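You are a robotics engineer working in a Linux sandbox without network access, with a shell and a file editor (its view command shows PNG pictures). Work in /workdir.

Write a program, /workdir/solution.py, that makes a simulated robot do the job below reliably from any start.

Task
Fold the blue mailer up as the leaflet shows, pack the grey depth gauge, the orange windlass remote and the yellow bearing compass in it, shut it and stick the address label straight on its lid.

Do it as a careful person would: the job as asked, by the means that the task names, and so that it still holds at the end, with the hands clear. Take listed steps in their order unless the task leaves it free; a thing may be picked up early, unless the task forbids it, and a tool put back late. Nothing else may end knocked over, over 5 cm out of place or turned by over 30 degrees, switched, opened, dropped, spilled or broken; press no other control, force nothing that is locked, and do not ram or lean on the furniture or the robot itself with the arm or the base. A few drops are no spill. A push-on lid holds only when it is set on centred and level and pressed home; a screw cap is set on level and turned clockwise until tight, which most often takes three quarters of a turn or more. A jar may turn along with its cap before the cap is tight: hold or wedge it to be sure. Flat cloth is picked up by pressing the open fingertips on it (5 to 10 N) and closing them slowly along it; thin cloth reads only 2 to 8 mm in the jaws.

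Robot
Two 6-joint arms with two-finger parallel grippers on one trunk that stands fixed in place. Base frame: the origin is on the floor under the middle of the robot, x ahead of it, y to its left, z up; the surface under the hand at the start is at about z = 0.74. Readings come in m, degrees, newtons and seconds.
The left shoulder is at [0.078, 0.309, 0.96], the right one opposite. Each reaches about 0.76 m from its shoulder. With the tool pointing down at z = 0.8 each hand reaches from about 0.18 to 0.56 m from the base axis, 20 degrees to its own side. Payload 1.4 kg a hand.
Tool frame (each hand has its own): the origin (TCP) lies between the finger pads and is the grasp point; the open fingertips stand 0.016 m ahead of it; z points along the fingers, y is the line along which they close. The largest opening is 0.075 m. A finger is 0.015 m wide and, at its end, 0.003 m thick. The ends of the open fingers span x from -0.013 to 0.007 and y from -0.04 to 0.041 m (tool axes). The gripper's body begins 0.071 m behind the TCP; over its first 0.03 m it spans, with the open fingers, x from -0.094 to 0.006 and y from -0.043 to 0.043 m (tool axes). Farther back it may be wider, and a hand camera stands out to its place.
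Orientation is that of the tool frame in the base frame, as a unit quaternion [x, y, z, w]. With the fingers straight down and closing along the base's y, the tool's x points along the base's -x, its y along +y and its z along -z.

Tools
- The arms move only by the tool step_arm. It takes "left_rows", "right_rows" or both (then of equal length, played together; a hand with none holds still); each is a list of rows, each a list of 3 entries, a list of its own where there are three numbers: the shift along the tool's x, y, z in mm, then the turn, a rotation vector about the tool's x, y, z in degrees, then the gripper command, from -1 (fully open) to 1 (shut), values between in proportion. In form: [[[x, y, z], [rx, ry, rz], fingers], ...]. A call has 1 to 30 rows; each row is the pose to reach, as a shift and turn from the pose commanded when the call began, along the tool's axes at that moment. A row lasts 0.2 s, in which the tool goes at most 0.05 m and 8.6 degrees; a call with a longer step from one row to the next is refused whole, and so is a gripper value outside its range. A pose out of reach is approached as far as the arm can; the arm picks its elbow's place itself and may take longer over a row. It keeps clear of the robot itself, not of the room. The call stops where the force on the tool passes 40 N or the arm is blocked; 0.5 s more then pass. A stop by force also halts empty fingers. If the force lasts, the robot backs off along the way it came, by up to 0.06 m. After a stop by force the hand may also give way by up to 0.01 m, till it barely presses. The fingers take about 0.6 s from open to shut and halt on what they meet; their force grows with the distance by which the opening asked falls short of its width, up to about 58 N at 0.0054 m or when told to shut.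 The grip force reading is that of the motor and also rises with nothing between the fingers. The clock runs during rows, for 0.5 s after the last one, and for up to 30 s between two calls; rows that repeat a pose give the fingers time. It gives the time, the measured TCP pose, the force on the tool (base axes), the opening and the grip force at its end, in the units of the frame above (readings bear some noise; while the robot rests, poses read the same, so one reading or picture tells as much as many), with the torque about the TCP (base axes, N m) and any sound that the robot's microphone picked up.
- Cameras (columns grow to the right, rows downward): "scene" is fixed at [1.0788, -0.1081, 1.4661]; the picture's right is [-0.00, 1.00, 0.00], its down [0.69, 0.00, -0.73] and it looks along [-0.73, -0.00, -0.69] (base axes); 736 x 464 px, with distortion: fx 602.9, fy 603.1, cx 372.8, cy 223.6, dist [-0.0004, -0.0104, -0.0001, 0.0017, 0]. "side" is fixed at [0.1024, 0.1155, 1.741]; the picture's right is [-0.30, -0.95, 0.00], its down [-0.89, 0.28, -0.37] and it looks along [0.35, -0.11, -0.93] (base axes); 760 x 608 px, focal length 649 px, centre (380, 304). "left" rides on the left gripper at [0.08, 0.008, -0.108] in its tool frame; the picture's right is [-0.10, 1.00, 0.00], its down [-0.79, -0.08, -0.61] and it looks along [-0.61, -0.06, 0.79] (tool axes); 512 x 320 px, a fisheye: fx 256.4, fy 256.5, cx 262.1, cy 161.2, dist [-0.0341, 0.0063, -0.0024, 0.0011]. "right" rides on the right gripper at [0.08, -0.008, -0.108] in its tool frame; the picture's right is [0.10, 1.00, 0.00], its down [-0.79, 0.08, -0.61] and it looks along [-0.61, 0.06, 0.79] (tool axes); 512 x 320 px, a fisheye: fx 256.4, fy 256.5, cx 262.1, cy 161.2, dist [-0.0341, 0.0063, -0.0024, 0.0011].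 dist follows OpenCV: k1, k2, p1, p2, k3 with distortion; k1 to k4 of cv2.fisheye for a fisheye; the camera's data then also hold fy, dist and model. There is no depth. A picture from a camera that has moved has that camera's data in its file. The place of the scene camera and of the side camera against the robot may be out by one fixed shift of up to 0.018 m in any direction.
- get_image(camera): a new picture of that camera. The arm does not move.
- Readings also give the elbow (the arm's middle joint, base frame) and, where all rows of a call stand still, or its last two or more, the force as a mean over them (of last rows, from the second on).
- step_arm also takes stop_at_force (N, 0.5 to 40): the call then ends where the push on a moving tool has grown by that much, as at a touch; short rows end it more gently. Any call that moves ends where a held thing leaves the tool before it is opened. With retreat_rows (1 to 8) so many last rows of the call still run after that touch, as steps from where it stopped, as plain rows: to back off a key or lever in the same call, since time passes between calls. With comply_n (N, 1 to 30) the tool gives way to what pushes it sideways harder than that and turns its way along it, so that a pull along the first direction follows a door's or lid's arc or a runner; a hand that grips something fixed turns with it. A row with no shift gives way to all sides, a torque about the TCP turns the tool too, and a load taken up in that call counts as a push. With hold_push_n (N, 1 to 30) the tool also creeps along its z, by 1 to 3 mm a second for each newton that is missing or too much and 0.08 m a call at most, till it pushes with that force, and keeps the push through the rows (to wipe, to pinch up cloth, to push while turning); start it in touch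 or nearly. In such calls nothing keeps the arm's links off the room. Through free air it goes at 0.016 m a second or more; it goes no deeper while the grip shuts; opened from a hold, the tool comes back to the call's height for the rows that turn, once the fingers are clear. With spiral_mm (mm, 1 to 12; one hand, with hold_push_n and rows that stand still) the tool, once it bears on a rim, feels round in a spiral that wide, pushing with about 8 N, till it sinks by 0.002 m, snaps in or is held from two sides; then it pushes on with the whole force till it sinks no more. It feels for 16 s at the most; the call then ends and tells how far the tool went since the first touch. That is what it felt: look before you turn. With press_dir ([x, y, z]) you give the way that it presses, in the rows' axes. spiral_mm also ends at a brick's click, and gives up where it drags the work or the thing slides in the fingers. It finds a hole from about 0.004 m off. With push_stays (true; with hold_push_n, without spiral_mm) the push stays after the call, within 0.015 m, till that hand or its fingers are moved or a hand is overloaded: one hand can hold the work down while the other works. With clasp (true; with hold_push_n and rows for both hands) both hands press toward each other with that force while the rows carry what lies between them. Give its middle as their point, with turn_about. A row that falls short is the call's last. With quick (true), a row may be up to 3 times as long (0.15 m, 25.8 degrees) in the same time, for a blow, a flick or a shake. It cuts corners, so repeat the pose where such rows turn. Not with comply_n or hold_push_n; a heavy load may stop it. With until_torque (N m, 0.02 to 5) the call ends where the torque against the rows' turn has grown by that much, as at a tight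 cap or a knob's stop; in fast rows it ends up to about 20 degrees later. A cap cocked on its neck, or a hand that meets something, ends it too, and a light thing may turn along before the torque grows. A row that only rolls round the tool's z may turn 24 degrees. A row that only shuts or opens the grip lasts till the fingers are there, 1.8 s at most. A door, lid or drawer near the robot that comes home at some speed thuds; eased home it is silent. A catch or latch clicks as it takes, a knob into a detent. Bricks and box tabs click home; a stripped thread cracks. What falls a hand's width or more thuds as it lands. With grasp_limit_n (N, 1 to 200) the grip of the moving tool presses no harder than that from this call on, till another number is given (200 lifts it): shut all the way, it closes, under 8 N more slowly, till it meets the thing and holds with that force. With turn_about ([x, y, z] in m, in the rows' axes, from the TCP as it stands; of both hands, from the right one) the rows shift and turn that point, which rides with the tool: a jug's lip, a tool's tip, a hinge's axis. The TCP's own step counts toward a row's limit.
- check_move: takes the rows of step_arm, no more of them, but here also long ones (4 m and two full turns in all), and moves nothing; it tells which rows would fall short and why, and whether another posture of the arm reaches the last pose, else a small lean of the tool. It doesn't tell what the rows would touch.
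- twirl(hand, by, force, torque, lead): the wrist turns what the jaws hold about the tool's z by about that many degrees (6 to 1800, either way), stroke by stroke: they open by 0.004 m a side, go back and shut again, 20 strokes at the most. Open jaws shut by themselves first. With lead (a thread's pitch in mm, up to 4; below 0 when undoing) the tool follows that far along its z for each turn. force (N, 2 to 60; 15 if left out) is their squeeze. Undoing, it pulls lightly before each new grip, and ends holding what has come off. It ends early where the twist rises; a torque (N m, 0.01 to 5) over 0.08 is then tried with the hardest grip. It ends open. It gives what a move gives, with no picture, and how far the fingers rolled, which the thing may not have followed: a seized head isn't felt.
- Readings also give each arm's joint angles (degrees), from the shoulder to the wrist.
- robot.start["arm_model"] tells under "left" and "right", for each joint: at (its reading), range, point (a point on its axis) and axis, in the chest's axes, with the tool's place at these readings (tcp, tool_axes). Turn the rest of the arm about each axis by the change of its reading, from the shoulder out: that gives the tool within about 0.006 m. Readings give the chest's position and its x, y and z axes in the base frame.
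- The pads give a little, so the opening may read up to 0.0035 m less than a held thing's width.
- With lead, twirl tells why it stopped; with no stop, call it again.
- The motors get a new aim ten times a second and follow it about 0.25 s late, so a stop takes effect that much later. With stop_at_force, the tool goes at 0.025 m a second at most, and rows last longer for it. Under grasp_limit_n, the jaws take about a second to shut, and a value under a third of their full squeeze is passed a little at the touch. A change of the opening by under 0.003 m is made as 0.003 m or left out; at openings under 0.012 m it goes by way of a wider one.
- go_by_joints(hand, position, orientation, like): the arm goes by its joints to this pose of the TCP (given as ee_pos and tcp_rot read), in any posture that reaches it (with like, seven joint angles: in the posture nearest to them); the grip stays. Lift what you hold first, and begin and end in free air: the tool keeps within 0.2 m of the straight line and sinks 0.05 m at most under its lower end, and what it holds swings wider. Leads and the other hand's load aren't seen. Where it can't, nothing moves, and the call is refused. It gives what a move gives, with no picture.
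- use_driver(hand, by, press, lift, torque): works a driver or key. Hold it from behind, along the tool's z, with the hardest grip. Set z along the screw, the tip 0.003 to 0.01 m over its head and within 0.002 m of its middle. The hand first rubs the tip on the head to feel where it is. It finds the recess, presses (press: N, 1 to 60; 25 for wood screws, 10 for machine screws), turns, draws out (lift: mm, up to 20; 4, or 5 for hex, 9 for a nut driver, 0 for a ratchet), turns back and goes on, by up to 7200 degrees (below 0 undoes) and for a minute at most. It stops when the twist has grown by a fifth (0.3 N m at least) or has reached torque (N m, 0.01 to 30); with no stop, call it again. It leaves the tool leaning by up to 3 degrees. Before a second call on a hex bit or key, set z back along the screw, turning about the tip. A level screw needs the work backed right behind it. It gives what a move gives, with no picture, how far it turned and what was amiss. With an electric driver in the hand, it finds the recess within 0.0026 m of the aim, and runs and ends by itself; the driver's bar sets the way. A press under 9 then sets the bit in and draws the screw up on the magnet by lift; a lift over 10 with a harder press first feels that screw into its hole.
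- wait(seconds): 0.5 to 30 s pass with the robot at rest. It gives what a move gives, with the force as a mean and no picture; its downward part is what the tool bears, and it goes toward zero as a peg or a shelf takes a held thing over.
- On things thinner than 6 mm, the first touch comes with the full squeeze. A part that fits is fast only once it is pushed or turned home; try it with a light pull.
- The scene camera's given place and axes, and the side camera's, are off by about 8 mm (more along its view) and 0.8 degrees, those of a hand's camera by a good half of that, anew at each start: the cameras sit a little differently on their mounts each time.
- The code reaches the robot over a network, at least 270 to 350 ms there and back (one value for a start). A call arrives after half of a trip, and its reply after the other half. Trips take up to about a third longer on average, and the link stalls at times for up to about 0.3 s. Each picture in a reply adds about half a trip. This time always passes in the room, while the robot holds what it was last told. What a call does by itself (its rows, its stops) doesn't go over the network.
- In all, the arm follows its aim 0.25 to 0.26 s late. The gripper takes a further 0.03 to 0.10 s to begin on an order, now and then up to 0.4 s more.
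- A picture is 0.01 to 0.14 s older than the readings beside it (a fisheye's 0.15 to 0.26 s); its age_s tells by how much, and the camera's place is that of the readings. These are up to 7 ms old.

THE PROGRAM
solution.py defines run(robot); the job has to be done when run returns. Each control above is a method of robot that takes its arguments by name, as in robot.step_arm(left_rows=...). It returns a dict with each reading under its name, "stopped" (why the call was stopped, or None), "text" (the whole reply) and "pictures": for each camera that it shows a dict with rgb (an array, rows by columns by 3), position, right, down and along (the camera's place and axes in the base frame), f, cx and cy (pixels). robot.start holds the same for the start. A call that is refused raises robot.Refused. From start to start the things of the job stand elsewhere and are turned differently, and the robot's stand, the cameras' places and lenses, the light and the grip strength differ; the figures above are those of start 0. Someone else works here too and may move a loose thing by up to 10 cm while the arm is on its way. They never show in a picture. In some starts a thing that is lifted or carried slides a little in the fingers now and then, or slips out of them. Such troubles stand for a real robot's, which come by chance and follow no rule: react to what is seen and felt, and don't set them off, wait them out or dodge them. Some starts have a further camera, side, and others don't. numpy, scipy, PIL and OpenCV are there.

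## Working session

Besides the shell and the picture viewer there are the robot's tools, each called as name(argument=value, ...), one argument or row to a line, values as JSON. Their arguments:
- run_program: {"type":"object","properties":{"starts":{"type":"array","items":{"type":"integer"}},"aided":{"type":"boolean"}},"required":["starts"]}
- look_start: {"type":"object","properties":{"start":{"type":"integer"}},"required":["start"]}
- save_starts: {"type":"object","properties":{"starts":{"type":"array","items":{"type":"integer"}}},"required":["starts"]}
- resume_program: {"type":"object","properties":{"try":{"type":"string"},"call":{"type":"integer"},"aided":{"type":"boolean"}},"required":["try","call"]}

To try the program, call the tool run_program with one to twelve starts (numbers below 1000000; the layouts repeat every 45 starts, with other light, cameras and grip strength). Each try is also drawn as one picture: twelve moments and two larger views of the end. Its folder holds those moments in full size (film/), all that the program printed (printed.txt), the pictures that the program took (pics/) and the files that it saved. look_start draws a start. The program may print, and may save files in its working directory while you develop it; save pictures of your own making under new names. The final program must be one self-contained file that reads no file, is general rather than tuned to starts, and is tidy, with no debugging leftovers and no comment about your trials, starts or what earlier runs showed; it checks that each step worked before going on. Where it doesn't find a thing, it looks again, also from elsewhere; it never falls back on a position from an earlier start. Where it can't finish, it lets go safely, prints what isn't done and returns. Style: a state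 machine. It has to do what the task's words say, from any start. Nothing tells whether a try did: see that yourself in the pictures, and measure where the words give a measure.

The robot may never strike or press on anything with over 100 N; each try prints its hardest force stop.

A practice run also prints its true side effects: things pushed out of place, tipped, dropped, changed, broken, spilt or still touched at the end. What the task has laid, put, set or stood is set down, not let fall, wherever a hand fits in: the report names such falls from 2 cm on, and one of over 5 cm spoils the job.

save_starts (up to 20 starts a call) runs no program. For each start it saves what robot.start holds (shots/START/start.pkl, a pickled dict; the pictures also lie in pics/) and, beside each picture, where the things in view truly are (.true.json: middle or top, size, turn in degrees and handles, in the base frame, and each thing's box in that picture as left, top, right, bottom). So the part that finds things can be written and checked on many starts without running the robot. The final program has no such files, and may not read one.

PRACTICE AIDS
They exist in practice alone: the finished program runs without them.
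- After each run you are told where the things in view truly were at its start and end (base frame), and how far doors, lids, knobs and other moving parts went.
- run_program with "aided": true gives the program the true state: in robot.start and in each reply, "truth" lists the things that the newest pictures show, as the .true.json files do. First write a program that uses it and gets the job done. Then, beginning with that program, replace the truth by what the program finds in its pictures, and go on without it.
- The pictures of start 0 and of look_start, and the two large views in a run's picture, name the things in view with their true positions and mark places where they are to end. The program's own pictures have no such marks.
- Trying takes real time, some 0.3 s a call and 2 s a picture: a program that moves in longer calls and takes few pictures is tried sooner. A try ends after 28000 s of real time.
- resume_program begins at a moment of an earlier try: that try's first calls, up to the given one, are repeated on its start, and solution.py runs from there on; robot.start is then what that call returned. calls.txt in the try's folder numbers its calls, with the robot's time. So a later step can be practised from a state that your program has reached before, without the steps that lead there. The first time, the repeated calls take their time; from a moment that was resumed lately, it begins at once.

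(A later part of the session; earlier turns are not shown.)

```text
truly, parts that move: blue mailer back wall turns from 90 (shut) to 0 (open) degrees: -0 at the start, -0.4 to 91.1 on the way, 91.1 at the end; blue mailer front wall turns from 90 (shut) to 0 (open) degrees: 0 at the start, 0 to 145.5 on the way, 89.3 at the end; blue mailer right outer wall turns from 90 (shut) to 0 (open) degrees: 0 at the start, -0.1 to 90.4 on the way, 89.7 at the end; blue mailer right back ear turns from 90 (shut) to 0 (open) degrees: 0 at the start, 0 to 148.2 on the way, 89.6 at the end; blue mailer left outer wall turns from 90 (shut) to 0 (open) degrees: 0 at the start, -0.1 to 90.4 on the way, 89.6 at the end; blue mailer right wall top turns from 90 (shut) to 0 (open) degrees: 0 at the start, -0.6 to 99.5 on the way, 81.1 at the end; blue mailer right front ear turns from 90 (shut) to 0 (open) degrees: -0 at the start, -11.3 to 146.4 on the way, 89.6 at the end; blue mailer left back ear turns from 90 (shut) to 0 (open) degrees: 0 at the start, 0 to 150.3 on the way, 89.6 at the end
END done 1135 t2427 cpu481 Rtop=81 lid=91 Lwing=92 Rinner=98 tuck=88 Ltop=82 Linner=97
375 fold the front: stopped in row 3 (left hand): the force on the tool passed its limit a

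start 11: the program ran to its end; ended at 2302 s after 1099 calls; force stops 1, the hardest at 40 N; side effects: none; picture: runs/071_start11/film.png
truly, at the start (base frame, m): blue mailer middle [0.35, -0.015, 0.741], turned -101.0 degrees; grey depth gauge middle [0.694, 0.277, 0.758], turned -89.0 degrees; blue mailer inside top [0.354, -0.016, 0.743], turned -101.0 degrees; orange windlass remote middle [0.605, 0.27, 0.758], turned -82.0 degrees; yellow bearing compass middle [0.52, 0.264, 0.758], turned -86.0 degrees; address label middle [0.476, -0.333, 0.815], turned -68.0 degrees; label feeder middle [0.511, -0.318, 0.777], turned -68.0 degrees; teal crew t-shirt middle [0.572, 0.506, 0.774], its own corners (two of the hem, then the upper outer ends) [[0.538, 0.395, 0.751], [0.629, 0.501, 0.746], [0.615, 0.514, 0.758], [0.498, 0.467, 0.745]], the middle of its top edge [0.601, 0.569, 0.749], 19% lying open; blue mailer right inner wall middle [0.309, -0.221, 0.741], turned to 0.0 degrees (shut 90.0, open 0.0); white washing basket middle [0.58, 0.498, 0.77], turned 0.0 degrees; blue mailer right wall top middle [0.316, -0.186, 0.741], turned to 0.0 degrees (shut 90.0, open 0.0); blue mailer right back ear middle [0.417, -0.158, 0.741], turned to 0.0 degrees (shut 90.0, open 0.0); blue mailer right outer wall middle [0.324, -0.15, 0.741], turned to 0.0 degrees (shut 90.0, open 0.0); blue mailer right lid wing middle [0.513, -0.166, 0.741], turned to 0.0 degrees (shut 90.0, open 0.0); blue mailer left inner wall middle [0.39, 0.191, 0.741], turned to 0.0 degrees (shut 90.0, open 0.0); blue mailer right front ear middle [0.233, -0.122, 0.741], turned to -0.0 degrees (shut 90.0, open 0.0)
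truly, at the end (base frame, m): blue mailer middle [0.353, 0.006, 0.741], turned -89.0 degrees; grey depth gauge middle [0.363, 0.058, 0.752], turned -1.0 degrees; blue mailer inside top [0.357, 0.006, 0.743], turned -89.0 degrees; orange windlass remote middle [0.36, 0.0, 0.752], turned -177.0 degrees; yellow bearing compass middle [0.36, -0.053, 0.752], turned -111.0 degrees; address label middle [0.352, -0.014, 0.808], turned -88.0 degrees; label feeder middle [0.511, -0.318, 0.777], turned -68.0 degrees; blue mailer left wall top middle [0.351, 0.106, 0.809], turned to 82.6 degrees (shut 90.0, open 0.0); blue mailer right wall top middle [0.355, -0.095, 0.809], turned to 82.7 degrees (shut 90.0, open 0.0); blue mailer left outer wall middle [0.351, 0.109, 0.775], turned to 89.6 degrees (shut 90.0, open 0.0); blue mailer left front ear middle [0.317, 0.105, 0.774], turned to 89.5 degrees (shut 90.0, open 0.0); blue mailer left inner wall middle [0.351, 0.102, 0.776], turned to 96.7 degrees (shut 90.0, open 0.0); blue mailer left lid wing middle [0.352, 0.098, 0.781], turned to 89.1 degrees (shut 90.0, open 0.0); blue mailer right outer wall middle [0.355, -0.098, 0.775], turned to 89.6 degrees (shut 90.0, open 0.0); blue mailer left back ear middle [0.384, 0.106, 0.773], turned to 89.6 degrees (shut 90.0, open 0.0); blue mailer right inner wall middle [0.355, -0.091, 0.776], turned to 96.7 degrees (shut 90.0, open 0.0)
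truly, parts that move: blue mailer right inner wall turns from 90 (shut) to 0 (open) degrees: 0 at the start, 0 to 107.1 on the way, 96.7 at the end; blue mailer right wall top turns from 90 (shut) to 0 (open) degrees: 0 at the start, -0.3 to 99.5 on the way, 82.7 at the end; blue mailer right back ear turns from 90 (shut) to 0 (open) degrees: 0 at the start, 0 to 147.9 on the way, 89.6 at the end; blue mailer right outer wall turns from 90 (shut) to 0 (open) degrees: 0 at the start, 0 to 90.4 on the way, 89.6 at the end; blue mailer right lid wing turns from 90 (shut) to 0 (open) degrees: 0 at the start, -0.2 to 154.7 on the way, 92.1 at the end; blue mailer left inner wall turns from 90 (shut) to 0 (open) degrees: 0 at the start, 0 to 105.2 on the way, 96.7 at the end; blue mailer right front ear turns from 90 (shut) to 0 (open) degrees: -0 at the start, -25.7 to 147.1 on the way, 89.5 at the end; blue mailer left outer wall turns from 90 (shut) to 0 (open) degrees: 0 at the start, -0.1 to 90.4 on the way, 89.6 at the end
END done 1099 t2301 cpu328 Rinner=97 Rtop=83 Rwing=92 Linner=97 Ltop=83 lid=91 tuck=88
170 crease the flaps: stopped in row 3 (right hand): the force on the tool passed its limit 
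891 fold the lid flaps: no free way for the left hand

start 13: the program ran to its end; ended at 1667 s after 784 calls; force stops 0; side effects: none; picture: runs/071_start13/film.png
truly, at the start (base frame, m): blue mailer middle [0.437, -0.214, 0.741], turned -68.0 degrees; grey depth gauge middle [0.661, 0.117, 0.758], turned -94.0 degrees; blue mailer inside top [0.44, -0.212, 0.743], turned -68.0 degrees; orange windlass remote middle [0.571, 0.118, 0.758], turned -87.0 degrees; yellow bearing compass middle [0.486, 0.12, 0.758], turned -91.0 degrees; address label middle [0.611, -0.441, 0.815], turned -124.0 degrees; blue mailer left front ear middle [0.302, -0.131, 0.741], turned to -0.0 degrees (shut 90.0, open 0.0); blue mailer front wall middle [0.349, -0.25, 0.741], turned to 0.0 degrees (shut 90.0, open 0.0); blue mailer left outer wall middle [0.385, -0.087, 0.741], turned to 0.0 degrees (shut 90.0, open 0.0); blue mailer left wall top middle [0.371, -0.053, 0.741], turned to 0.0 degrees (shut 90.0, open 0.0); blue mailer left inner wall middle [0.357, -0.019, 0.741], turned to 0.0 degrees (shut 90.0, open 0.0); blue mailer left back ear middle [0.475, -0.06, 0.741], turned to 0.0 degrees (shut 90.0, open 0.0); blue mailer right front ear middle [0.398, -0.367, 0.741], turned to -0.0 degrees (shut 90.0, open 0.0); blue mailer back wall middle [0.525, -0.178, 0.741], turned to -0.0 degrees (shut 90.0, open 0.0); blue mailer right outer wall middle [0.488, -0.341, 0.741], turned to 0.0 degrees (shut 90.0, open 0.0); blue mailer right wall top middle [0.502, -0.375, 0.741], turned to 0.0 degrees (shut 90.0, open 0.0)
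truly, at the end (base frame, m): blue mailer middle [0.397, -0.174, 0.741], turned -85.0 degrees; grey depth gauge middle [0.644, 0.115, 0.758], turned -81.0 degrees; blue mailer inside top [0.401, -0.174, 0.743], turned -85.0 degrees; orange windlass remote middle [0.407, -0.174, 0.752], turned -175.0 degrees; yellow bearing compass middle [0.407, -0.232, 0.752], turned -99.0 degrees; address label middle [0.611, -0.441, 0.815], turned -124.0 degrees; instrument board middle [0.576, 0.118, 0.744], turned -91.0 degrees; blue mailer right lid wing middle [0.471, -0.285, 0.869], turned to -0.0 degrees (shut 90.0, open 0.0); blue mailer right wall top middle [0.406, -0.274, 0.809], turned to 80.0 degrees (shut 90.0, open 0.0); blue mailer right front ear middle [0.372, -0.277, 0.774], turned to 89.6 degrees (shut 90.0, open 0.0); blue mailer right outer wall middle [0.407, -0.277, 0.775], turned to 89.7 degrees (shut 90.0, open 0.0); blue mailer right inner wall middle [0.406, -0.27, 0.777], turned to 99.3 degrees (shut 90.0, open 0.0); blue mailer tuck flap middle [0.461, -0.168, 0.958], turned to -0.0 degrees (shut 90.0, open 0.0); teal crew t-shirt middle [0.672, 0.356, 0.774], its own corners (two of the hem, then the upper outer ends) [[0.638, 0.245, 0.751], [0.729, 0.351, 0.746], [0.715, 0.364, 0.758], [0.598, 0.317, 0.745]], the middle of its top edge [0.701, 0.419, 0.749], 19% lying open; blue mailer right back ear middle [0.44, -0.271, 0.774], turned to 89.6 degrees (shut 90.0, open 0.0); white washing basket middle [0.68, 0.348, 0.77], turned 0.0 degrees
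truly, parts that move: blue mailer left front ear turns from 90 (shut) to 0 (open) degrees: -0 at the start, -27.9 to 147.5 on the way, 89.6 at the end; blue mailer front wall turns from 90 (shut) to 0 (open) degrees: 0 at the start, 0 to 146.5 on the way, 89.3 at the end; blue mailer left outer wall turns from 90 (shut) to 0 (open) degrees: 0 at the start, -0.2 to 90.4 on the way, 89.7 at the end; blue mailer left wall top turns from 90 (shut) to 0 (open) degrees: 0 at the start, -0.5 to 99.4 on the way, 80.5 at the end; blue mailer left inner wall turns from 90 (shut) to 0 (open) degrees: 0 at the start, 0 to 110.5 on the way, 98.8 at the end; blue mailer left back ear turns from 90 (shut) to 0 (open) degrees: 0 at the start, 0 to 146.1 on the way, 89.6 at the end; blue mailer right front ear turns from 90 (shut) to 0 (open) degrees: -0 at the start, -27.9 to 147.1 on the way, 89.6 at the end; blue mailer back wall turns from 90 (shut) to 0 (open) degrees: -0 at the start, -0.3 to 90.1 on the way, 89.7 at the end
END fetch an item 784 t1667 cpu332 Ltop=80 Linner=99 Rtop=80 Rinner=99
732 fetch an item: there is no room for the hands
742 fetch an item: there is no room for the hands
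750 fetch an item: there is no room for the hands
760 fetch an item: there is no room for the hands
768 fetch an item: there is no room for the hands
776 fetch an item: there is no room for the hands
784 fetch an item: there is no room for the hands

start 36: the program ran to its end; ended at 2110 s after 982 calls; force stops 0; side effects: none; picture: runs/071_start36/film.png
truly, at the start (base frame, m): blue mailer middle [0.45, -0.222, 0.741], turned -98.0 degrees; grey depth gauge middle [0.683, 0.116, 0.758], turned -100.0 degrees; blue mailer inside top [0.454, -0.222, 0.743], turned -98.0 degrees; orange windlass remote middle [0.593, 0.127, 0.758], turned -93.0 degrees; yellow bearing compass middle [0.509, 0.138, 0.758], turned -97.0 degrees; address label middle [0.602, -0.508, 0.815], turned -77.0 degrees; blue mailer front wall middle [0.356, -0.208, 0.741], turned to 0.0 degrees (shut 90.0, open 0.0); blue mailer right front ear middle [0.339, -0.334, 0.741], turned to -0.0 degrees (shut 90.0, open 0.0); blue mailer left front ear middle [0.376, -0.082, 0.741], turned to -0.0 degrees (shut 90.0, open 0.0); blue mailer right outer wall middle [0.43, -0.357, 0.741], turned to 0.0 degrees (shut 90.0, open 0.0); blue mailer left outer wall middle [0.47, -0.086, 0.741], turned to 0.0 degrees (shut 90.0, open 0.0); blue mailer right wall top middle [0.425, -0.394, 0.741], turned to 0.0 degrees (shut 90.0, open 0.0); blue mailer back wall middle [0.544, -0.235, 0.741], turned to -0.0 degrees (shut 90.0, open 0.0); blue mailer left wall top middle [0.475, -0.049, 0.741], turned to 0.0 degrees (shut 90.0, open 0.0); blue mailer right inner wall middle [0.42, -0.43, 0.741], turned to 0.0 degrees (shut 90.0, open 0.0); blue mailer right back ear middle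 [0.524, -0.361, 0.741], turned to 0.0 degrees (shut 90.0, open 0.0)
truly, at the end (base frame, m): address label middle [0.348, -0.193, 0.808], turned -96.0 degrees; blue mailer right wall top middle [0.342, -0.267, 0.809], turned to 80.0 degrees (shut 90.0, open 0.0); blue mailer right lid wing middle [0.344, -0.259, 0.781], turned to 90.5 degrees (shut 90.0, open 0.0); blue mailer right outer wall middle [0.342, -0.27, 0.775], turned to 89.7 degrees (shut 90.0, open 0.0); blue mailer right inner wall middle [0.343, -0.263, 0.777], turned to 99.3 degrees (shut 90.0, open 0.0); blue mailer lid middle [0.352, -0.167, 0.806], turned to 91.2 degrees (shut 90.0, open 0.0); blue mailer front wall middle [0.29, -0.162, 0.775], turned to 89.4 degrees (shut 90.0, open 0.0); blue mailer tuck flap middle [0.293, -0.162, 0.774], turned to 88.4 degrees (shut 90.0, open 0.0); blue mailer back wall middle [0.412, -0.173, 0.775], turned to 91.0 degrees (shut 90.0, open 0.0); blue mailer left wall top middle [0.361, -0.068, 0.809], turned to 82.6 degrees (shut 90.0, open 0.0); blue mailer left lid wing middle [0.361, -0.076, 0.781], turned to 91.1 degrees (shut 90.0, open 0.0); blue mailer left inner wall middle [0.361, -0.071, 0.776], turned to 96.7 degrees (shut 90.0, open 0.0); blue mailer left outer wall middle [0.362, -0.064, 0.775], turned to 89.6 degrees (shut 90.0, open 0.0); label feeder middle [0.639, -0.499, 0.777], turned -78.0 degrees; teal crew t-shirt middle [0.672, 0.356, 0.774], its own corners (two of the hem, then the upper outer ends) [[0.638, 0.245, 0.751], [0.729, 0.351, 0.746], [0.715, 0.364, 0.758], [0.598, 0.317, 0.745]], the middle of its top edge [0.701, 0.419, 0.749], 19% lying open; white washing basket middle [0.68, 0.348, 0.77], turned 0.0 degrees
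truly, parts that move: blue mailer front wall turns from 90 (shut) to 0 (open) degrees: 0 at the start, 0 to 147.8 on the way, 89.4 at the end; blue mailer right front ear turns from 90 (shut) to 0 (open) degrees: -0 at the start, -31.2 to 146.3 on the way, 89.6 at the end; blue mailer left front ear turns from 90 (shut) to 0 (open) degrees: -0 at the start, -31.2 to 146.8 on the way, 89.6 at the end; blue mailer right outer wall turns from 90 (shut) to 0 (open) degrees: 0 at the start, -0.1 to 90.4 on the way, 89.7 at the end; blue mailer left outer wall turns from 90 (shut) to 0 (open) degrees: 0 at the start, -0.1 to 90.4 on the way, 89.6 at the end; blue mailer right wall top turns from 90 (shut) to 0 (open) degrees: 0 at the start, -0.2 to 99.6 on the way, 80 at the end; blue mailer back wall turns from 90 (shut) to 0 (open) degrees: -0 at the start, -0 to 91.1 on the way, 91 at the end; blue mailer left wall top turns from 90 (shut) to 0 (open) degrees: 0 at the start, -0.3 to 99.5 on the way, 82.6 at the end
END done 982 t2109 cpu299 Rtop=80 Ltop=83 Rinner=99 Linner=97 lid=91 tuck=88

start 33: the program ran to its end; ended at 1134 s after 534 calls; force stops 0; side effects: ml box on the floor; picture: runs/071_start33/film.png
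truly, at the start (base frame, m): blue mailer middle [0.392, -0.214, 0.741], turned -71.0 degrees; grey depth gauge middle [0.671, 0.128, 0.758], turned -92.0 degrees; blue mailer inside top [0.396, -0.212, 0.743], turned -71.0 degrees; orange windlass remote middle [0.581, 0.126, 0.758], turned -85.0 degrees; yellow bearing compass middle [0.496, 0.124, 0.758], turned -89.0 degrees; address label middle [0.59, -0.473, 0.815], turned -87.0 degrees; blue mailer front wall middle [0.303, -0.245, 0.741], turned to 0.0 degrees (shut 90.0, open 0.0); blue mailer right front ear middle [0.346, -0.365, 0.741], turned to -0.0 degrees (shut 90.0, open 0.0); blue mailer left front ear middle [0.262, -0.124, 0.741], turned to -0.0 degrees (shut 90.0, open 0.0); blue mailer right outer wall middle [0.438, -0.343, 0.741], turned to 0.0 degrees (shut 90.0, open 0.0); blue mailer left outer wall middle [0.347, -0.084, 0.741], turned to 0.0 degrees (shut 90.0, open 0.0); blue mailer back wall middle [0.482, -0.182, 0.741], turned to -0.0 degrees (shut 90.0, open 0.0); blue mailer right wall top middle [0.45, -0.378, 0.741], turned to 0.0 degrees (shut 90.0, open 0.0); blue mailer left wall top middle [0.335, -0.05, 0.741], turned to 0.0 degrees (shut 90.0, open 0.0); blue mailer right back ear middle [0.523, -0.303, 0.741], turned to 0.0 degrees (shut 90.0, open 0.0); blue mailer right inner wall middle [0.462, -0.412, 0.741], turned to 0.0 degrees (shut 90.0, open 0.0)
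truly, at the end (base frame, m): blue mailer middle [0.241, -0.222, 0.051], turned -96.0 degrees; grey depth gauge middle [0.671, 0.128, 0.758], turned -92.0 degrees; blue mailer inside top [0.244, -0.223, 0.054], turned -96.0 degrees; orange windlass remote middle [0.581, 0.126, 0.758], turned -85.0 degrees; yellow bearing compass middle [0.512, 0.15, 0.758], turned -87.0 degrees; address label middle [0.59, -0.473, 0.815], turned -87.0 degrees; teal crew t-shirt middle [0.672, 0.356, 0.774], its own corners (two of the hem, then the upper outer ends) [[0.638, 0.245, 0.751], [0.729, 0.351, 0.746], [0.715, 0.364, 0.758], [0.598, 0.317, 0.745]], the middle of its top edge [0.701, 0.419, 0.749], 19% lying open; instrument board middle [0.586, 0.126, 0.744], turned -89.0 degrees; white washing basket middle [0.68, 0.348, 0.77], turned 0.0 degrees; label feeder middle [0.628, -0.471, 0.777], turned -87.0 degrees
truly, parts that move: blue mailer front wall turns from 90 (shut) to 0 (open) degrees: 0 at the start, 0 to 154.8 on the way, 91.8 at the end; blue mailer right front ear turns from 90 (shut) to 0 (open) degrees: -0 at the start, -58 to 146.7 on the way, 87.2 at the end; blue mailer left front ear turns from 90 (shut) to 0 (open) degrees: -0 at the start, -54.2 to 0.3 on the way, -29.7 at the end; blue mailer right outer wall turns from 90 (shut) to 0 (open) degrees: 0 at the start, -1.3 to 0.1 on the way, -1.3 at the end; blue mailer left outer wall turns from 90 (shut) to 0 (open) degrees: 0 at the start, 0 to 0.2 on the way, -0 at the end; blue mailer back wall turns from 90 (shut) to 0 (open) degrees: -0 at the start, -0 to 90.1 on the way, 34.5 at the end; blue mailer right wall top turns from 90 (shut) to 0 (open) degrees: 0 at the start, -0.4 to 1.7 on the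 way, -0.3 at the end; blue mailer left wall top turns from 90 (shut) to 0 (open) degrees: 0 at the start, -0.5 to 0.4 on the way, 0.3 at the end
END fold the ears 534 t1133 cpu190 fr=92 RfrE=87 LfrE=-30 bk=44 Rinner=19 Linner=18 LbkE=80
500 fold the ears: the mailer is not where it was
509 fold the ears: the mailer is not where it was
513 fold the ears: the mailer is not where it was
518 fold the ears: the mailer is not where it was
524 fold the ears: the mailer is not where it was
530 fold the ears: the mailer is not where it was
534 fold the ears: the mailer is not where it was

start 31: the program ran to its end; ended at 2222 s after 998 calls; force stops 0; side effects: none; picture: runs/071_start31/film.png
truly, at the start (base frame, m): blue mailer middle [0.284, -0.139, 0.741], turned -103.0 degrees; grey depth gauge middle [0.461, 0.121, 0.758], turned 93.0 degrees; blue mailer inside top [0.288, -0.14, 0.743], turned -103.0 degrees; orange windlass remote middle [0.551, 0.13, 0.758], turned 100.0 degrees; yellow bearing compass middle [0.635, 0.139, 0.758], turned 96.0 degrees; address label middle [0.4, -0.526, 0.815], turned -65.0 degrees; blue mailer back wall middle [0.377, -0.16, 0.741], turned to -0.0 degrees (shut 90.0, open 0.0); blue mailer right back ear middle [0.346, -0.284, 0.741], turned to 0.0 degrees (shut 90.0, open 0.0); blue mailer right lid wing middle [0.442, -0.295, 0.741], turned to 0.0 degrees (shut 90.0, open 0.0); blue mailer lid middle [0.467, -0.181, 0.741], turned to -0.0 degrees (shut 90.0, open 0.0); blue mailer right outer wall middle [0.253, -0.272, 0.741], turned to 0.0 degrees (shut 90.0, open 0.0); blue mailer right wall top middle [0.245, -0.308, 0.741], turned to 0.0 degrees (shut 90.0, open 0.0); blue mailer right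 inner wall middle [0.237, -0.344, 0.741], turned to 0.0 degrees (shut 90.0, open 0.0); blue mailer tuck flap middle [0.555, -0.202, 0.741], turned to -0.0 degrees (shut 90.0, open 0.0); blue mailer left back ear middle [0.404, -0.036, 0.741], turned to 0.0 degrees (shut 90.0, open 0.0); blue mailer left lid wing middle [0.494, -0.067, 0.741], turned to 0.0 degrees (shut 90.0, open 0.0)
truly, at the end (base frame, m): blue mailer middle [0.319, -0.031, 0.741], turned -121.0 degrees; grey depth gauge middle [0.351, 0.008, 0.752], turned -29.0 degrees; blue mailer inside top [0.322, -0.034, 0.743], turned -121.0 degrees; orange windlass remote middle [0.321, -0.044, 0.752], turned -29.0 degrees; yellow bearing compass middle [0.289, -0.084, 0.752], turned 57.0 degrees; address label middle [0.306, -0.045, 0.808], turned 58.0 degrees; label feeder middle [0.435, -0.51, 0.777], turned -65.0 degrees; blue mailer right wall top middle [0.267, -0.117, 0.809], turned to 80.2 degrees (shut 90.0, open 0.0); teal crew t-shirt middle [0.522, 0.356, 0.774], its own corners (two of the hem, then the upper outer ends) [[0.488, 0.245, 0.751], [0.579, 0.351, 0.746], [0.565, 0.364, 0.758], [0.448, 0.317, 0.745]], the middle of its top edge [0.551, 0.419, 0.749], 19% lying open; blue mailer right back ear middle [0.295, -0.134, 0.773], turned to 89.6 degrees (shut 90.0, open 0.0); white washing basket middle [0.53, 0.348, 0.77], turned 0.0 degrees; blue mailer right outer wall middle [0.265, -0.12, 0.775], turned to 89.7 degrees (shut 90.0, open 0.0); blue mailer right lid wing middle [0.271, -0.111, 0.781], turned to 89.3 degrees (shut 90.0, open 0.0); blue mailer right inner wall middle [0.269, -0.114, 0.777], turned to 99.1 degrees (shut 90.0, open 0.0); blue mailer right front ear middle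 [0.237, -0.099, 0.774], turned to 89.6 degrees (shut 90.0, open 0.0); blue mailer left front ear middle [0.341, 0.072, 0.774], turned to 89.5 degrees (shut 90.0, open 0.0)
truly, parts that move: blue mailer back wall turns from 90 (shut) to 0 (open) degrees: -0 at the start, -0.3 to 91.1 on the way, 91.1 at the end; blue mailer right back ear turns from 90 (shut) to 0 (open) degrees: 0 at the start, 0 to 147.8 on the way, 89.6 at the end; blue mailer right lid wing turns from 90 (shut) to 0 (open) degrees: 0 at the start, 0 to 151.8 on the way, 89.3 at the end; blue mailer lid turns from 90 (shut) to 0 (open) degrees: -0 at the start, -1.9 to 91.1 on the way, 91.1 at the end; blue mailer right outer wall turns from 90 (shut) to 0 (open) degrees: 0 at the start, -0.1 to 90.4 on the way, 89.7 at the end; blue mailer right wall top turns from 90 (shut) to 0 (open) degrees: 0 at the start, -0.2 to 99.6 on the way, 80.2 at the end; blue mailer right inner wall turns from 90 (shut) to 0 (open) degrees: 0 at the start, 0 to 106.1 on the way, 99.1 at the end; blue mailer tuck flap turns from 90 (shut) to 0 (open) degrees: -0 at the start, -0 to 122.2 on the way, 88.5 at the end
END done 998 t2222 cpu352 lid=91 Rtop=80 Rinner=99 tuck=88 Lwing=92 Linner=96 Ltop=84
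863 shut the lid: there is no room for the hands

start 12: the program ran to its end; ended at 2377 s after 1118 calls; force stops 1, the hardest at 40 N; side effects: ml label is still touched; picture: runs/071_start12/film.png
truly, at the start (base frame, m): blue mailer middle [0.344, -0.18, 0.741], turned -89.0 degrees; grey depth gauge middle [0.633, 0.177, 0.758], turned -94.0 degrees; blue mailer inside top [0.348, -0.18, 0.743], turned -89.0 degrees; orange windlass remote middle [0.543, 0.179, 0.758], turned -87.0 degrees; yellow bearing compass middle [0.458, 0.181, 0.758], turned -91.0 degrees; address label middle [0.524, -0.445, 0.815], turned -105.0 degrees; blue mailer front wall middle [0.249, -0.181, 0.741], turned to 0.0 degrees (shut 90.0, open 0.0); blue mailer left front ear middle [0.249, -0.054, 0.741], turned to -0.0 degrees (shut 90.0, open 0.0); blue mailer left outer wall middle [0.342, -0.043, 0.741], turned to 0.0 degrees (shut 90.0, open 0.0); blue mailer back wall middle [0.439, -0.179, 0.741], turned to -0.0 degrees (shut 90.0, open 0.0); blue mailer left wall top middle [0.342, -0.006, 0.741], turned to 0.0 degrees (shut 90.0, open 0.0); blue mailer left back ear middle [0.436, -0.052, 0.741], turned to 0.0 degrees (shut 90.0, open 0.0); blue mailer right front ear middle [0.252, -0.309, 0.741], turned to -0.0 degrees (shut 90.0, open 0.0); blue mailer right outer wall middle [0.346, -0.317, 0.741], turned to 0.0 degrees (shut 90.0, open 0.0); blue mailer left inner wall middle [0.342, 0.03, 0.741], turned to 0.0 degrees (shut 90.0, open 0.0); blue mailer right back ear middle [0.439, -0.307, 0.741], turned to 0.0 degrees (shut 90.0, open 0.0)
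truly, at the end (base frame, m): blue mailer middle [0.375, -0.112, 0.741], turned -97.0 degrees; grey depth gauge middle [0.397, -0.062, 0.752], turned 2.0 degrees; blue mailer inside top [0.379, -0.113, 0.743], turned -97.0 degrees; orange windlass remote middle [0.383, -0.114, 0.752], turned 177.0 degrees; yellow bearing compass middle [0.367, -0.165, 0.752], turned -122.0 degrees; address label middle [0.526, -0.445, 0.822], turned -105.0 degrees; label feeder middle [0.561, -0.454, 0.777], turned -106.0 degrees; blue mailer right back ear middle [0.396, -0.216, 0.773], turned to 89.6 degrees (shut 90.0, open 0.0); blue mailer right wall top middle [0.363, -0.212, 0.809], turned to 80.4 degrees (shut 90.0, open 0.0); blue mailer right outer wall middle [0.363, -0.215, 0.775], turned to 89.7 degrees (shut 90.0, open 0.0); blue mailer right inner wall middle [0.364, -0.208, 0.777], turned to 98.9 degrees (shut 90.0, open 0.0); blue mailer right lid wing middle [0.365, -0.203, 0.781], turned to 90.7 degrees (shut 90.0, open 0.0); blue mailer right front ear middle [0.329, -0.208, 0.774], turned to 89.6 degrees (shut 90.0, open 0.0); blue mailer back wall middle [0.435, -0.119, 0.775], turned to 91.1 degrees (shut 90.0, open 0.0); blue mailer lid middle [0.375, -0.112, 0.806], turned to 91.1 degrees (shut 90.0, open 0.0); blue mailer tuck flap middle [0.316, -0.105, 0.774], turned to 88.6 degrees (shut 90.0, open 0.0)
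truly, parts that move: blue mailer front wall turns from 90 (shut) to 0 (open) degrees: 0 at the start, 0 to 145.4 on the way, 89.2 at the end; blue mailer left front ear turns from 90 (shut) to 0 (open) degrees: -0 at the start, -24.9 to 146.5 on the way, 89.5 at the end; blue mailer left outer wall turns from 90 (shut) to 0 (open) degrees: 0 at the start, 0 to 90.4 on the way, 89.6 at the end; blue mailer back wall turns from 90 (shut) to 0 (open) degrees: -0 at the start, -0 to 91.1 on the way, 91.1 at the end; blue mailer left wall top turns from 90 (shut) to 0 (open) degrees: 0 at the start, -0.6 to 99.4 on the way, 84.8 at the end; blue mailer left back ear turns from 90 (shut) to 0 (open) degrees: 0 at the start, 0 to 151.9 on the way, 89.6 at the end; blue mailer right front ear turns from 90 (shut) to 0 (open) degrees: -0 at the start, -24.9 to 147.1 on the way, 89.6 at the end; blue mailer right outer wall turns from 90 (shut) to 0 (open) degrees: 0 at the start, 0 to 90.4 on the way, 89.7 at the end
The grey depth gauge has slipped out of the fingers.
END peel the label 1118 t2377 cpu322 Ltop=85 Linner=95 lid=91 Rtop=80 Rinner=99 Lwing=93
710 fetch an item: there is no room for the hands
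732 fetch an item: there is no room for the hands
759 fetch an item: there is no room for the hands
787 fetch an item: there is no room for the hands
813 fetch an item: there is no room for the hands
851 lay the item: stopped in row 4 (left hand): the held thing left the tool; the comman
1118 peel the label: stopped in row 2 (right hand): the force on the tool passed its limit

start 20: the program ran to its end; ended at 2206 s after 1059 calls; force stops 1, the hardest at 44 N; side effects: none; picture: runs/071_start20/film.png
truly, at the start (base frame, m): blue mailer middle [0.293, -0.112, 0.741], turned -81.0 degrees; grey depth gauge middle [0.589, 0.168, 0.758], turned -95.0 degrees; blue mailer inside top [0.297, -0.112, 0.743], turned -81.0 degrees; orange windlass remote middle [0.499, 0.171, 0.758], turned -88.0 degrees; yellow bearing compass middle [0.414, 0.174, 0.758], turned -92.0 degrees; address label middle [0.45, -0.398, 0.815], turned -108.0 degrees; blue mailer right outer wall middle [0.316, -0.247, 0.741], turned to 0.0 degrees (shut 90.0, open 0.0); blue mailer right back ear middle [0.407, -0.223, 0.741], turned to 0.0 degrees (shut 90.0, open 0.0); blue mailer right wall top middle [0.322, -0.284, 0.741], turned to 0.0 degrees (shut 90.0, open 0.0); blue mailer right inner wall middle [0.328, -0.319, 0.741], turned to 0.0 degrees (shut 90.0, open 0.0); blue mailer right front ear middle [0.222, -0.253, 0.741], turned to -0.0 degrees (shut 90.0, open 0.0); blue mailer back wall middle [0.387, -0.097, 0.741], turned to -0.0 degrees (shut 90.0, open 0.0); blue mailer front wall middle [0.2, -0.128, 0.741], turned to 0.0 degrees (shut 90.0, open 0.0); blue mailer right lid wing middle [0.499, -0.197, 0.741], turned to 0.0 degrees (shut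 90.0, open 0.0); blue mailer lid middle [0.479, -0.081, 0.741], turned to -0.0 degrees (shut 90.0, open 0.0); label feeder middle [0.486, -0.409, 0.777], turned -108.0 degrees
truly, at the end (base frame, m): blue mailer middle [0.362, -0.132, 0.741], turned -99.0 degrees; grey depth gauge middle [0.38, -0.084, 0.752], turned 174.0 degrees; blue mailer inside top [0.366, -0.133, 0.743], turned -99.0 degrees; orange windlass remote middle [0.369, -0.132, 0.752], turned 175.0 degrees; yellow bearing compass middle [0.357, -0.184, 0.752], turned -107.0 degrees; address label middle [0.45, -0.398, 0.815], turned -108.0 degrees; blue mailer lid middle [0.362, -0.132, 0.806], turned to 91.1 degrees (shut 90.0, open 0.0); blue mailer left wall top middle [0.378, -0.033, 0.809], turned to 83.8 degrees (shut 90.0, open 0.0); blue mailer front wall middle [0.301, -0.122, 0.775], turned to 89.2 degrees (shut 90.0, open 0.0); blue mailer tuck flap middle [0.304, -0.123, 0.774], turned to 88.5 degrees (shut 90.0, open 0.0); blue mailer left lid wing middle [0.377, -0.042, 0.781], turned to 90.4 degrees (shut 90.0, open 0.0); blue mailer left inner wall middle [0.377, -0.037, 0.776], turned to 95.5 degrees (shut 90.0, open 0.0); blue mailer left front ear middle [0.344, -0.028, 0.774], turned to 89.5 degrees (shut 90.0, open 0.0); blue mailer left outer wall middle [0.378, -0.03, 0.775], turned to 89.6 degrees (shut 90.0, open 0.0); blue mailer right wall top middle [0.346, -0.231, 0.809], turned to 80.1 degrees (shut 90.0, open 0.0); blue mailer back wall middle [0.422, -0.142, 0.775], turned to 91.1 degrees (shut 90.0, open 0.0)
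truly, parts that move: blue mailer right outer wall turns from 90 (shut) to 0 (open) degrees: 0 at the start, -0.1 to 90.4 on the way, 89.7 at the end; blue mailer right back ear turns from 90 (shut) to 0 (open) degrees: 0 at the start, 0 to 148.2 on the way, 89.6 at the end; blue mailer right wall top turns from 90 (shut) to 0 (open) degrees: 0 at the start, -0.2 to 99.1 on the way, 80.1 at the end; blue mailer right inner wall turns from 90 (shut) to 0 (open) degrees: 0 at the start, 0 to 109.7 on the way, 99.2 at the end; blue mailer right front ear turns from 90 (shut) to 0 (open) degrees: -0 at the start, -66.1 to 146.5 on the way, 89.6 at the end; blue mailer back wall turns from 90 (shut) to 0 (open) degrees: -0 at the start, -0 to 91.1 on the way, 91.1 at the end; blue mailer front wall turns from 90 (shut) to 0 (open) degrees: 0 at the start, 0 to 157.3 on the way, 89.2 at the end; blue mailer right lid wing turns from 90 (shut) to 0 (open) degrees: 0 at the start, -0.5 to 153.2 on the way, 91.2 at the end
END open the lid 1059 t2204 cpu330 Rtop=80 Rinner=99 lid=91 Ltop=84 Linner=96 tuck=88
178 crease the flaps: stopped in row 1 (left hand): the force on the tool passed its limit a
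611 lock the walls: no free way for the right hand
1044 open the lid: there is no room for the hands
1051 open the lid: there is no room for the hands
1059 open the lid: there is no room for the hands

start 23: the program ran to its end; ended at 2021 s after 1002 calls; force stops 0; side effects: none; picture: runs/071_start23/film.png
truly, at the start (base frame, m): blue mailer middle [0.307, -0.178, 0.741], turned -88.0 degrees; grey depth gauge middle [0.536, 0.171, 0.758], turned -95.0 degrees; blue mailer inside top [0.311, -0.178, 0.743], turned -88.0 degrees; orange windlass remote middle [0.446, 0.174, 0.758], turned -88.0 degrees; yellow bearing compass middle [0.361, 0.176, 0.758], turned -92.0 degrees; address label middle [0.387, -0.489, 0.815], turned -76.0 degrees; blue mailer back wall middle [0.402, -0.175, 0.741], turned to -0.0 degrees (shut 90.0, open 0.0); blue mailer right back ear middle [0.405, -0.302, 0.741], turned to 0.0 degrees (shut 90.0, open 0.0); blue mailer right outer wall middle [0.312, -0.315, 0.741], turned to 0.0 degrees (shut 90.0, open 0.0); blue mailer lid middle [0.495, -0.171, 0.741], turned to -0.0 degrees (shut 90.0, open 0.0); blue mailer front wall middle [0.212, -0.182, 0.741], turned to 0.0 degrees (shut 90.0, open 0.0); blue mailer right wall top middle [0.313, -0.352, 0.741], turned to 0.0 degrees (shut 90.0, open 0.0); blue mailer right lid wing middle [0.5, -0.288, 0.741], turned to 0.0 degrees (shut 90.0, open 0.0); blue mailer left back ear middle [0.396, -0.048, 0.741], turned to 0.0 degrees (shut 90.0, open 0.0); blue mailer right front ear middle [0.218, -0.309, 0.741], turned to -0.0 degrees (shut 90.0, open 0.0); blue mailer left outer wall middle [0.302, -0.041, 0.741], turned to 0.0 degrees (shut 90.0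, open 0.0)
truly, at the end (base frame, m): address label middle [0.298, -0.08, 0.808], turned 54.0 degrees; label feeder middle [0.424, -0.48, 0.777], turned -76.0 degrees; blue mailer right wall top middle [0.251, -0.142, 0.809], turned to 81.0 degrees (shut 90.0, open 0.0); blue mailer right outer wall middle [0.249, -0.145, 0.775], turned to 89.7 degrees (shut 90.0, open 0.0); blue mailer right inner wall middle [0.254, -0.139, 0.777], turned to 98.3 degrees (shut 90.0, open 0.0); teal crew t-shirt middle [0.522, 0.406, 0.774], its own corners (two of the hem, then the upper outer ends) [[0.488, 0.295, 0.751], [0.579, 0.401, 0.746], [0.565, 0.414, 0.758], [0.448, 0.367, 0.745]], the middle of its top edge [0.551, 0.469, 0.749], 19% lying open; white washing basket middle [0.53, 0.398, 0.77], turned 0.0 degrees; instrument board middle [0.451, 0.173, 0.744], turned -92.0 degrees; blue mailer back wall middle [0.36, -0.098, 0.775], turned to 91.1 degrees (shut 90.0, open 0.0); blue mailer lid middle [0.311, -0.062, 0.806], turned to 91.1 degrees (shut 90.0, open 0.0); blue mailer left wall top middle [0.371, 0.018, 0.809], turned to 82.0 degrees (shut 90.0, open 0.0); blue mailer tuck flap middle [0.264, -0.027, 0.774], turned to 88.5 degrees (shut 90.0, open 0.0); blue mailer front wall middle [0.262, -0.025, 0.775], turned to 89.2 degrees (shut 90.0, open 0.0); blue mailer left outer wall middle [0.373, 0.021, 0.775], turned to 89.6 degrees (shut 90.0, open 0.0); blue mailer left lid wing middle [0.367, 0.012, 0.781], turned to 89.1 degrees (shut 90.0, open 0.0)
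truly, parts that move: blue mailer back wall turns from 90 (shut) to 0 (open) degrees: -0 at the start, -0.4 to 91.1 on the way, 91.1 at the end; blue mailer right back ear turns from 90 (shut) to 0 (open) degrees: 0 at the start, 0 to 146.3 on the way, 89.6 at the end; blue mailer right outer wall turns from 90 (shut) to 0 (open) degrees: 0 at the start, -0.2 to 90.4 on the way, 89.7 at the end; blue mailer lid turns from 90 (shut) to 0 (open) degrees: -0 at the start, -1.9 to 91.1 on the way, 91.1 at the end; blue mailer front wall turns from 90 (shut) to 0 (open) degrees: 0 at the start, 0 to 144.7 on the way, 89.2 at the end; blue mailer right wall top turns from 90 (shut) to 0 (open) degrees: 0 at the start, -0.3 to 99.6 on the way, 81 at the end; blue mailer right lid wing turns from 90 (shut) to 0 (open) degrees: 0 at the start, 0 to 154.6 on the way, 90.4 at the end; blue mailer left back ear turns from 90 (shut) to 0 (open) degrees: 0 at the start, 0 to 146.1 on the way, 89.6 at the end
END done 1002 t2021 cpu268 lid=91 Rtop=81 Linner=97 Rinner=98 Ltop=82 tuck=88

start 40: the program ran to its end; ended at 2270 s after 1083 calls; force stops 0; side effects: none; picture: runs/071_start40/film.png
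truly, at the start (base frame, m): blue mailer middle [0.31, -0.19, 0.741], turned -99.0 degrees; grey depth gauge middle [0.519, 0.164, 0.758], turned -95.0 degrees; blue mailer inside top [0.314, -0.19, 0.743], turned -99.0 degrees; orange windlass remote middle [0.429, 0.168, 0.758], turned -88.0 degrees; yellow bearing compass middle [0.344, 0.171, 0.758], turned -92.0 degrees; address label middle [0.414, -0.408, 0.815], turned -124.0 degrees; blue mailer front wall middle [0.216, -0.175, 0.741], turned to 0.0 degrees (shut 90.0, open 0.0); blue mailer back wall middle [0.404, -0.204, 0.741], turned to -0.0 degrees (shut 90.0, open 0.0); blue mailer left outer wall middle [0.331, -0.054, 0.741], turned to 0.0 degrees (shut 90.0, open 0.0); blue mailer left front ear middle [0.237, -0.049, 0.741], turned to -0.0 degrees (shut 90.0, open 0.0); blue mailer right outer wall middle [0.289, -0.325, 0.741], turned to 0.0 degrees (shut 90.0, open 0.0); blue mailer right front ear middle [0.198, -0.301, 0.741], turned to -0.0 degrees (shut 90.0, open 0.0); blue mailer left wall top middle [0.337, -0.018, 0.741], turned to 0.0 degrees (shut 90.0, open 0.0); blue mailer left back ear middle [0.422, -0.078, 0.741], turned to 0.0 degrees (shut 90.0, open 0.0); teal crew t-shirt middle [0.522, 0.406, 0.774], its own corners (two of the hem, then the upper outer ends) [[0.488, 0.295, 0.751], [0.579, 0.401, 0.746], [0.565, 0.414, 0.758], [0.448, 0.367, 0.745]], the middle of its top edge [0.551, 0.469, 0.749], 19% lying open; blue mailer right back ear middle [0.383, -0.33, 0.741], turned to 0.0 degrees (shut 90.0, open 0.0)
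truly, at the end (base frame, m): blue mailer middle [0.354, -0.115, 0.741], turned -97.0 degrees; grey depth gauge middle [0.37, -0.064, 0.752], turned 175.0 degrees; blue mailer inside top [0.358, -0.115, 0.743], turned -97.0 degrees; orange windlass remote middle [0.363, -0.118, 0.752], turned 174.0 degrees; yellow bearing compass middle [0.349, -0.176, 0.752], turned 148.0 degrees; address label middle [0.348, -0.137, 0.808], turned -97.0 degrees; blue mailer right wall top middle [0.343, -0.214, 0.809], turned to 80.4 degrees (shut 90.0, open 0.0); blue mailer right outer wall middle [0.342, -0.217, 0.775], turned to 89.7 degrees (shut 90.0, open 0.0); blue mailer right lid wing middle [0.344, -0.206, 0.781], turned to 91.1 degrees (shut 90.0, open 0.0); blue mailer right inner wall middle [0.343, -0.21, 0.777], turned to 98.9 degrees (shut 90.0, open 0.0); blue mailer right front ear middle [0.309, -0.21, 0.774], turned to 89.6 degrees (shut 90.0, open 0.0); blue mailer right back ear middle [0.376, -0.218, 0.773], turned to 89.6 degrees (shut 90.0, open 0.0); label feeder middle [0.445, -0.43, 0.777], turned -124.0 degrees; blue mailer lid middle [0.354, -0.115, 0.806], turned to 91.2 degrees (shut 90.0, open 0.0); teal crew t-shirt middle [0.522, 0.406, 0.774], its own corners (two of the hem, then the upper outer ends) [[0.488, 0.295, 0.751], [0.579, 0.401, 0.746], [0.565, 0.414, 0.758], [0.448, 0.367, 0.745]], the middle of its top edge [0.551, 0.469, 0.749], 19% lying open; white washing basket middle [0.53, 0.398, 0.77], turned 0.0 degrees
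truly, parts that move: blue mailer front wall turns from 90 (shut) to 0 (open) degrees: 0 at the start, 0 to 147 on the way, 89.3 at the end; blue mailer back wall turns from 90 (shut) to 0 (open) degrees: -0 at the start, -0.3 to 91.1 on the way, 91 at the end; blue mailer left outer wall turns from 90 (shut) to 0 (open) degrees: 0 at the start, 0 to 90.4 on the way, 89.6 at the end; blue mailer left front ear turns from 90 (shut) to 0 (open) degrees: -0 at the start, -27.9 to 147.4 on the way, 89.5 at the end; blue mailer right outer wall turns from 90 (shut) to 0 (open) degrees: 0 at the start, 0 to 90.4 on the way, 89.7 at the end; blue mailer right front ear turns from 90 (shut) to 0 (open) degrees: -0 at the start, -27.9 to 147.1 on the way, 89.6 at the end; blue mailer left wall top turns from 90 (shut) to 0 (open) degrees: 0 at the start, -0.8 to 98.2 on the way, 84.1 at the end; blue mailer left back ear turns from 90 (shut) to 0 (open) degrees: 0 at the start, 0 to 146.6 on the way, 89.6 at the end
END done 1083 t2270 cpu261 Ltop=84 Rtop=80 Rinner=99 Linner=95 lid=91 tuck=88
```

```bash
cd /workdir/dev; cat tr.sh; W=170 ./tr.sh 071 33 330 540
```

```text
#!/bin/bash
# tr.sh run start from to : compact trace
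awk -v a=${3:-0} -v b=${4:-99999} '{n=($1=="#"||$1=="!!"||$1=="SETBACK")?$2:$1; if(n~/^[0-9]+$/)c=n+0; if(c>=a&&c<=b)print}' /workdir/runs/$1*_start$2/trace.txt | sed 's/; the commanded pose is now.*//; s/\["[a-z]* joints allow[^]]*\]", *//; s/ (the readings are from after the stop)//; s/stopped in //; s/  */ /g' | cut -c1-${W:-160}
 335 held fr=142.7 LfrE=-17.4 RfrE=-17.4 l op 0.0 lag 11.8 F [-9. -1. 10.] r op 57.0 lag 2.7 F [ 0. 0. 23.]
 339 look ls q0.81 (0.408 -0.231 16) fr=66 LfrE=-7? RfrE=-14? | RfrE -14/-5 LfrE -14/-5
 341 look lsl q0.82 (0.408 -0.230 16) fr=66 LfrE=-4? RfrE=-6? | RfrE -14/-5 LfrE -14/-5
 344 look lslr q0.79 (0.408 -0.229 16) fr=66 LfrE=-4 RfrE=-3? | RfrE -14/-5
 345 look lslrl q0.76 (0.408 -0.229 16) fr=67 LfrE=-3 RfrE=-3 | 
# 345 fold the front t671 cpu80 | fr=68 RfrE=-5 LfrE=-5 bk=43 Rinner=19 Linner=18 LbkE=80
 choose 1.1 l [0.047, 0.017, -174.778, -32.538, -13.561, -180.0, -28.48, 3.397] help 1.1 [0.04, -0.0, -0.94, -7.42, 0.07] 24s
 349 look rs q0.76 (0.409 -0.231 16) | 
 361 look ls q0.85 (0.407 -0.230 16) | 
 378 held fr=141.8 LfrE=-15.6 RfrE=-15.6 l op 0.0 lag 3.6 F [-4. -1. 5.] r op 69.8 lag 1.0 F [-0. 2. 22.]
 382 look ls q0.79 (0.408 -0.230 16) fr=84 LfrE=-6? RfrE=-6 | LfrE -14/-6
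 385 look lsl q0.78 (0.409 -0.231 16) fr=85 LfrE=-6? RfrE=-6 | LfrE -14/-6
 388 look lslr q0.74 (0.409 -0.230 16) fr=85? LfrE=-6? RfrE=-5 | LfrE -14/-6
 390 look lslrl q0.73 (0.408 -0.230 16) fr=85? LfrE=-6? RfrE=-6 | LfrE -14/-6
 392 look lslrlr q0.72 (0.408 -0.230 16) fr=85? LfrE=-6? RfrE=-6 | LfrE -14/-6
# 392 fold the front t796 cpu120 | fr=85 RfrE=-6 LfrE=-6 bk=43 Rinner=19 Linner=18 LbkE=80
 choose 0.9 l [0.08, 0.02, -155.423, -26.322, -7.128, -154.425, -45.151, 16.824] help 0.9 [0.02, 0.03, 0.71, 1.1, 0.06] 18s
 396 look rs q0.71 (0.410 -0.230 16) | LfrE -14/-6
 409 look ls q0.70 (0.409 -0.229 16) | LfrE -13/-6 RbkE 92/89
 425 held fr=154.8 LfrE=-54.2 RfrE=-58.0 l op 0.0 lag 7.2 F [-10. 2. 12.] r op 64.2 lag 0.7 F [ 1. 1. 22.]
 429 look ls q0.83 (0.407 -0.229 16) fr=93 LfrE=-29 RfrE=-14? | RfrE -14/-58
 430 look lsl q0.85 (0.407 -0.229 16) fr=93 LfrE=-29 RfrE=-14? | RfrE -14/-58
 433 look lslr q0.78 (0.407 -0.230 16) fr=93 LfrE=-29 RfrE=-30 | 
# 433 fold the front t890 cpu145 | fr=92 RfrE=-32 LfrE=-30 bk=43 Rinner=19 Linner=18 LbkE=80
# 433 fold the ears t890 cpu145 | fr=92 RfrE=-32 LfrE=-30 bk=43 Rinner=19 Linner=18 LbkE=80
 choose 1.4 r [-0.106, 0.033, -86.912, 0.579] help 1.6 [-0.01, 0.15, -104.17, -28.17, 0.04] 3s
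 438 look ls q0.79 (0.408 -0.229 16) | 
 450 look rs q0.77 (0.409 -0.231 16) | 
 453 grasp r 2.2
 457 held RfrE=146.7 l op 36.9 lag 3.4 F [-1. 1. 17.] r op 2.5 lag 1.3 F [ 1. -1. -1.]
 461 look rs q0.80 (0.409 -0.230 16) RfrE=89? | RfrE 85/87
 463 look rsr q0.77 (0.409 -0.231 16) RfrE=89? | RfrE 85/87
 466 look rsrl q0.78 (0.409 -0.230 16) RfrE=89 | 
# 466 fold the ears t969 cpu154 | fr=92 RfrE=87 LfrE=-30 bk=42 Rinner=19 Linner=18 LbkE=80
 choose -0.2 r [-0.104, 0.029, 120.857, -0.418] [-0.2 1.9 2. 1.9 2. -0.1 2.2 1.4] help -0.2 [0.05, 0.15, 34.57, 40.0, 0.04] 14s
 station 0.9 (0.315 -0.111 -48) l 3s
 choose 1.6 r [0.097, 0.04, 34.392, 0.298] 2s
 472 look rs q0.81 (0.410 -0.230 16) | 
 477 grasp r 2.5
 483 look rs q0.71 (0.316 -0.109 -48) | 
 slide True (0.315 -0.111 -48) -> (0.316 -0.109 -48)
 choose 0.6 l [-0.102, 0.041, 91.851, -0.067] [1. 2. 2. 1.9 2. 1.3 1.6 1.8] help 0.6 [0.02, -0.14, -35.37, 20.58, 0.05] 11s
 489 look rs q0.76 (0.317 -0.109 -48) | 
 !! 495 None 'heard: thud']
 SETBACK 500 the mailer is not where it was fold_ears/crank_over/begin/arrive/look/look
 SETBACK 509 the mailer is not where it was recover/look/look
 SETBACK 513 the mailer is not where it was recover/look/look
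 SETBACK 518 the mailer is not where it was recover/look/look
 SETBACK 524 the mailer is not where it was recover/look/look
 SETBACK 530 the mailer is not where it was recover/look/look
 SETBACK 534 the mailer is not where it was recover/look/look
```

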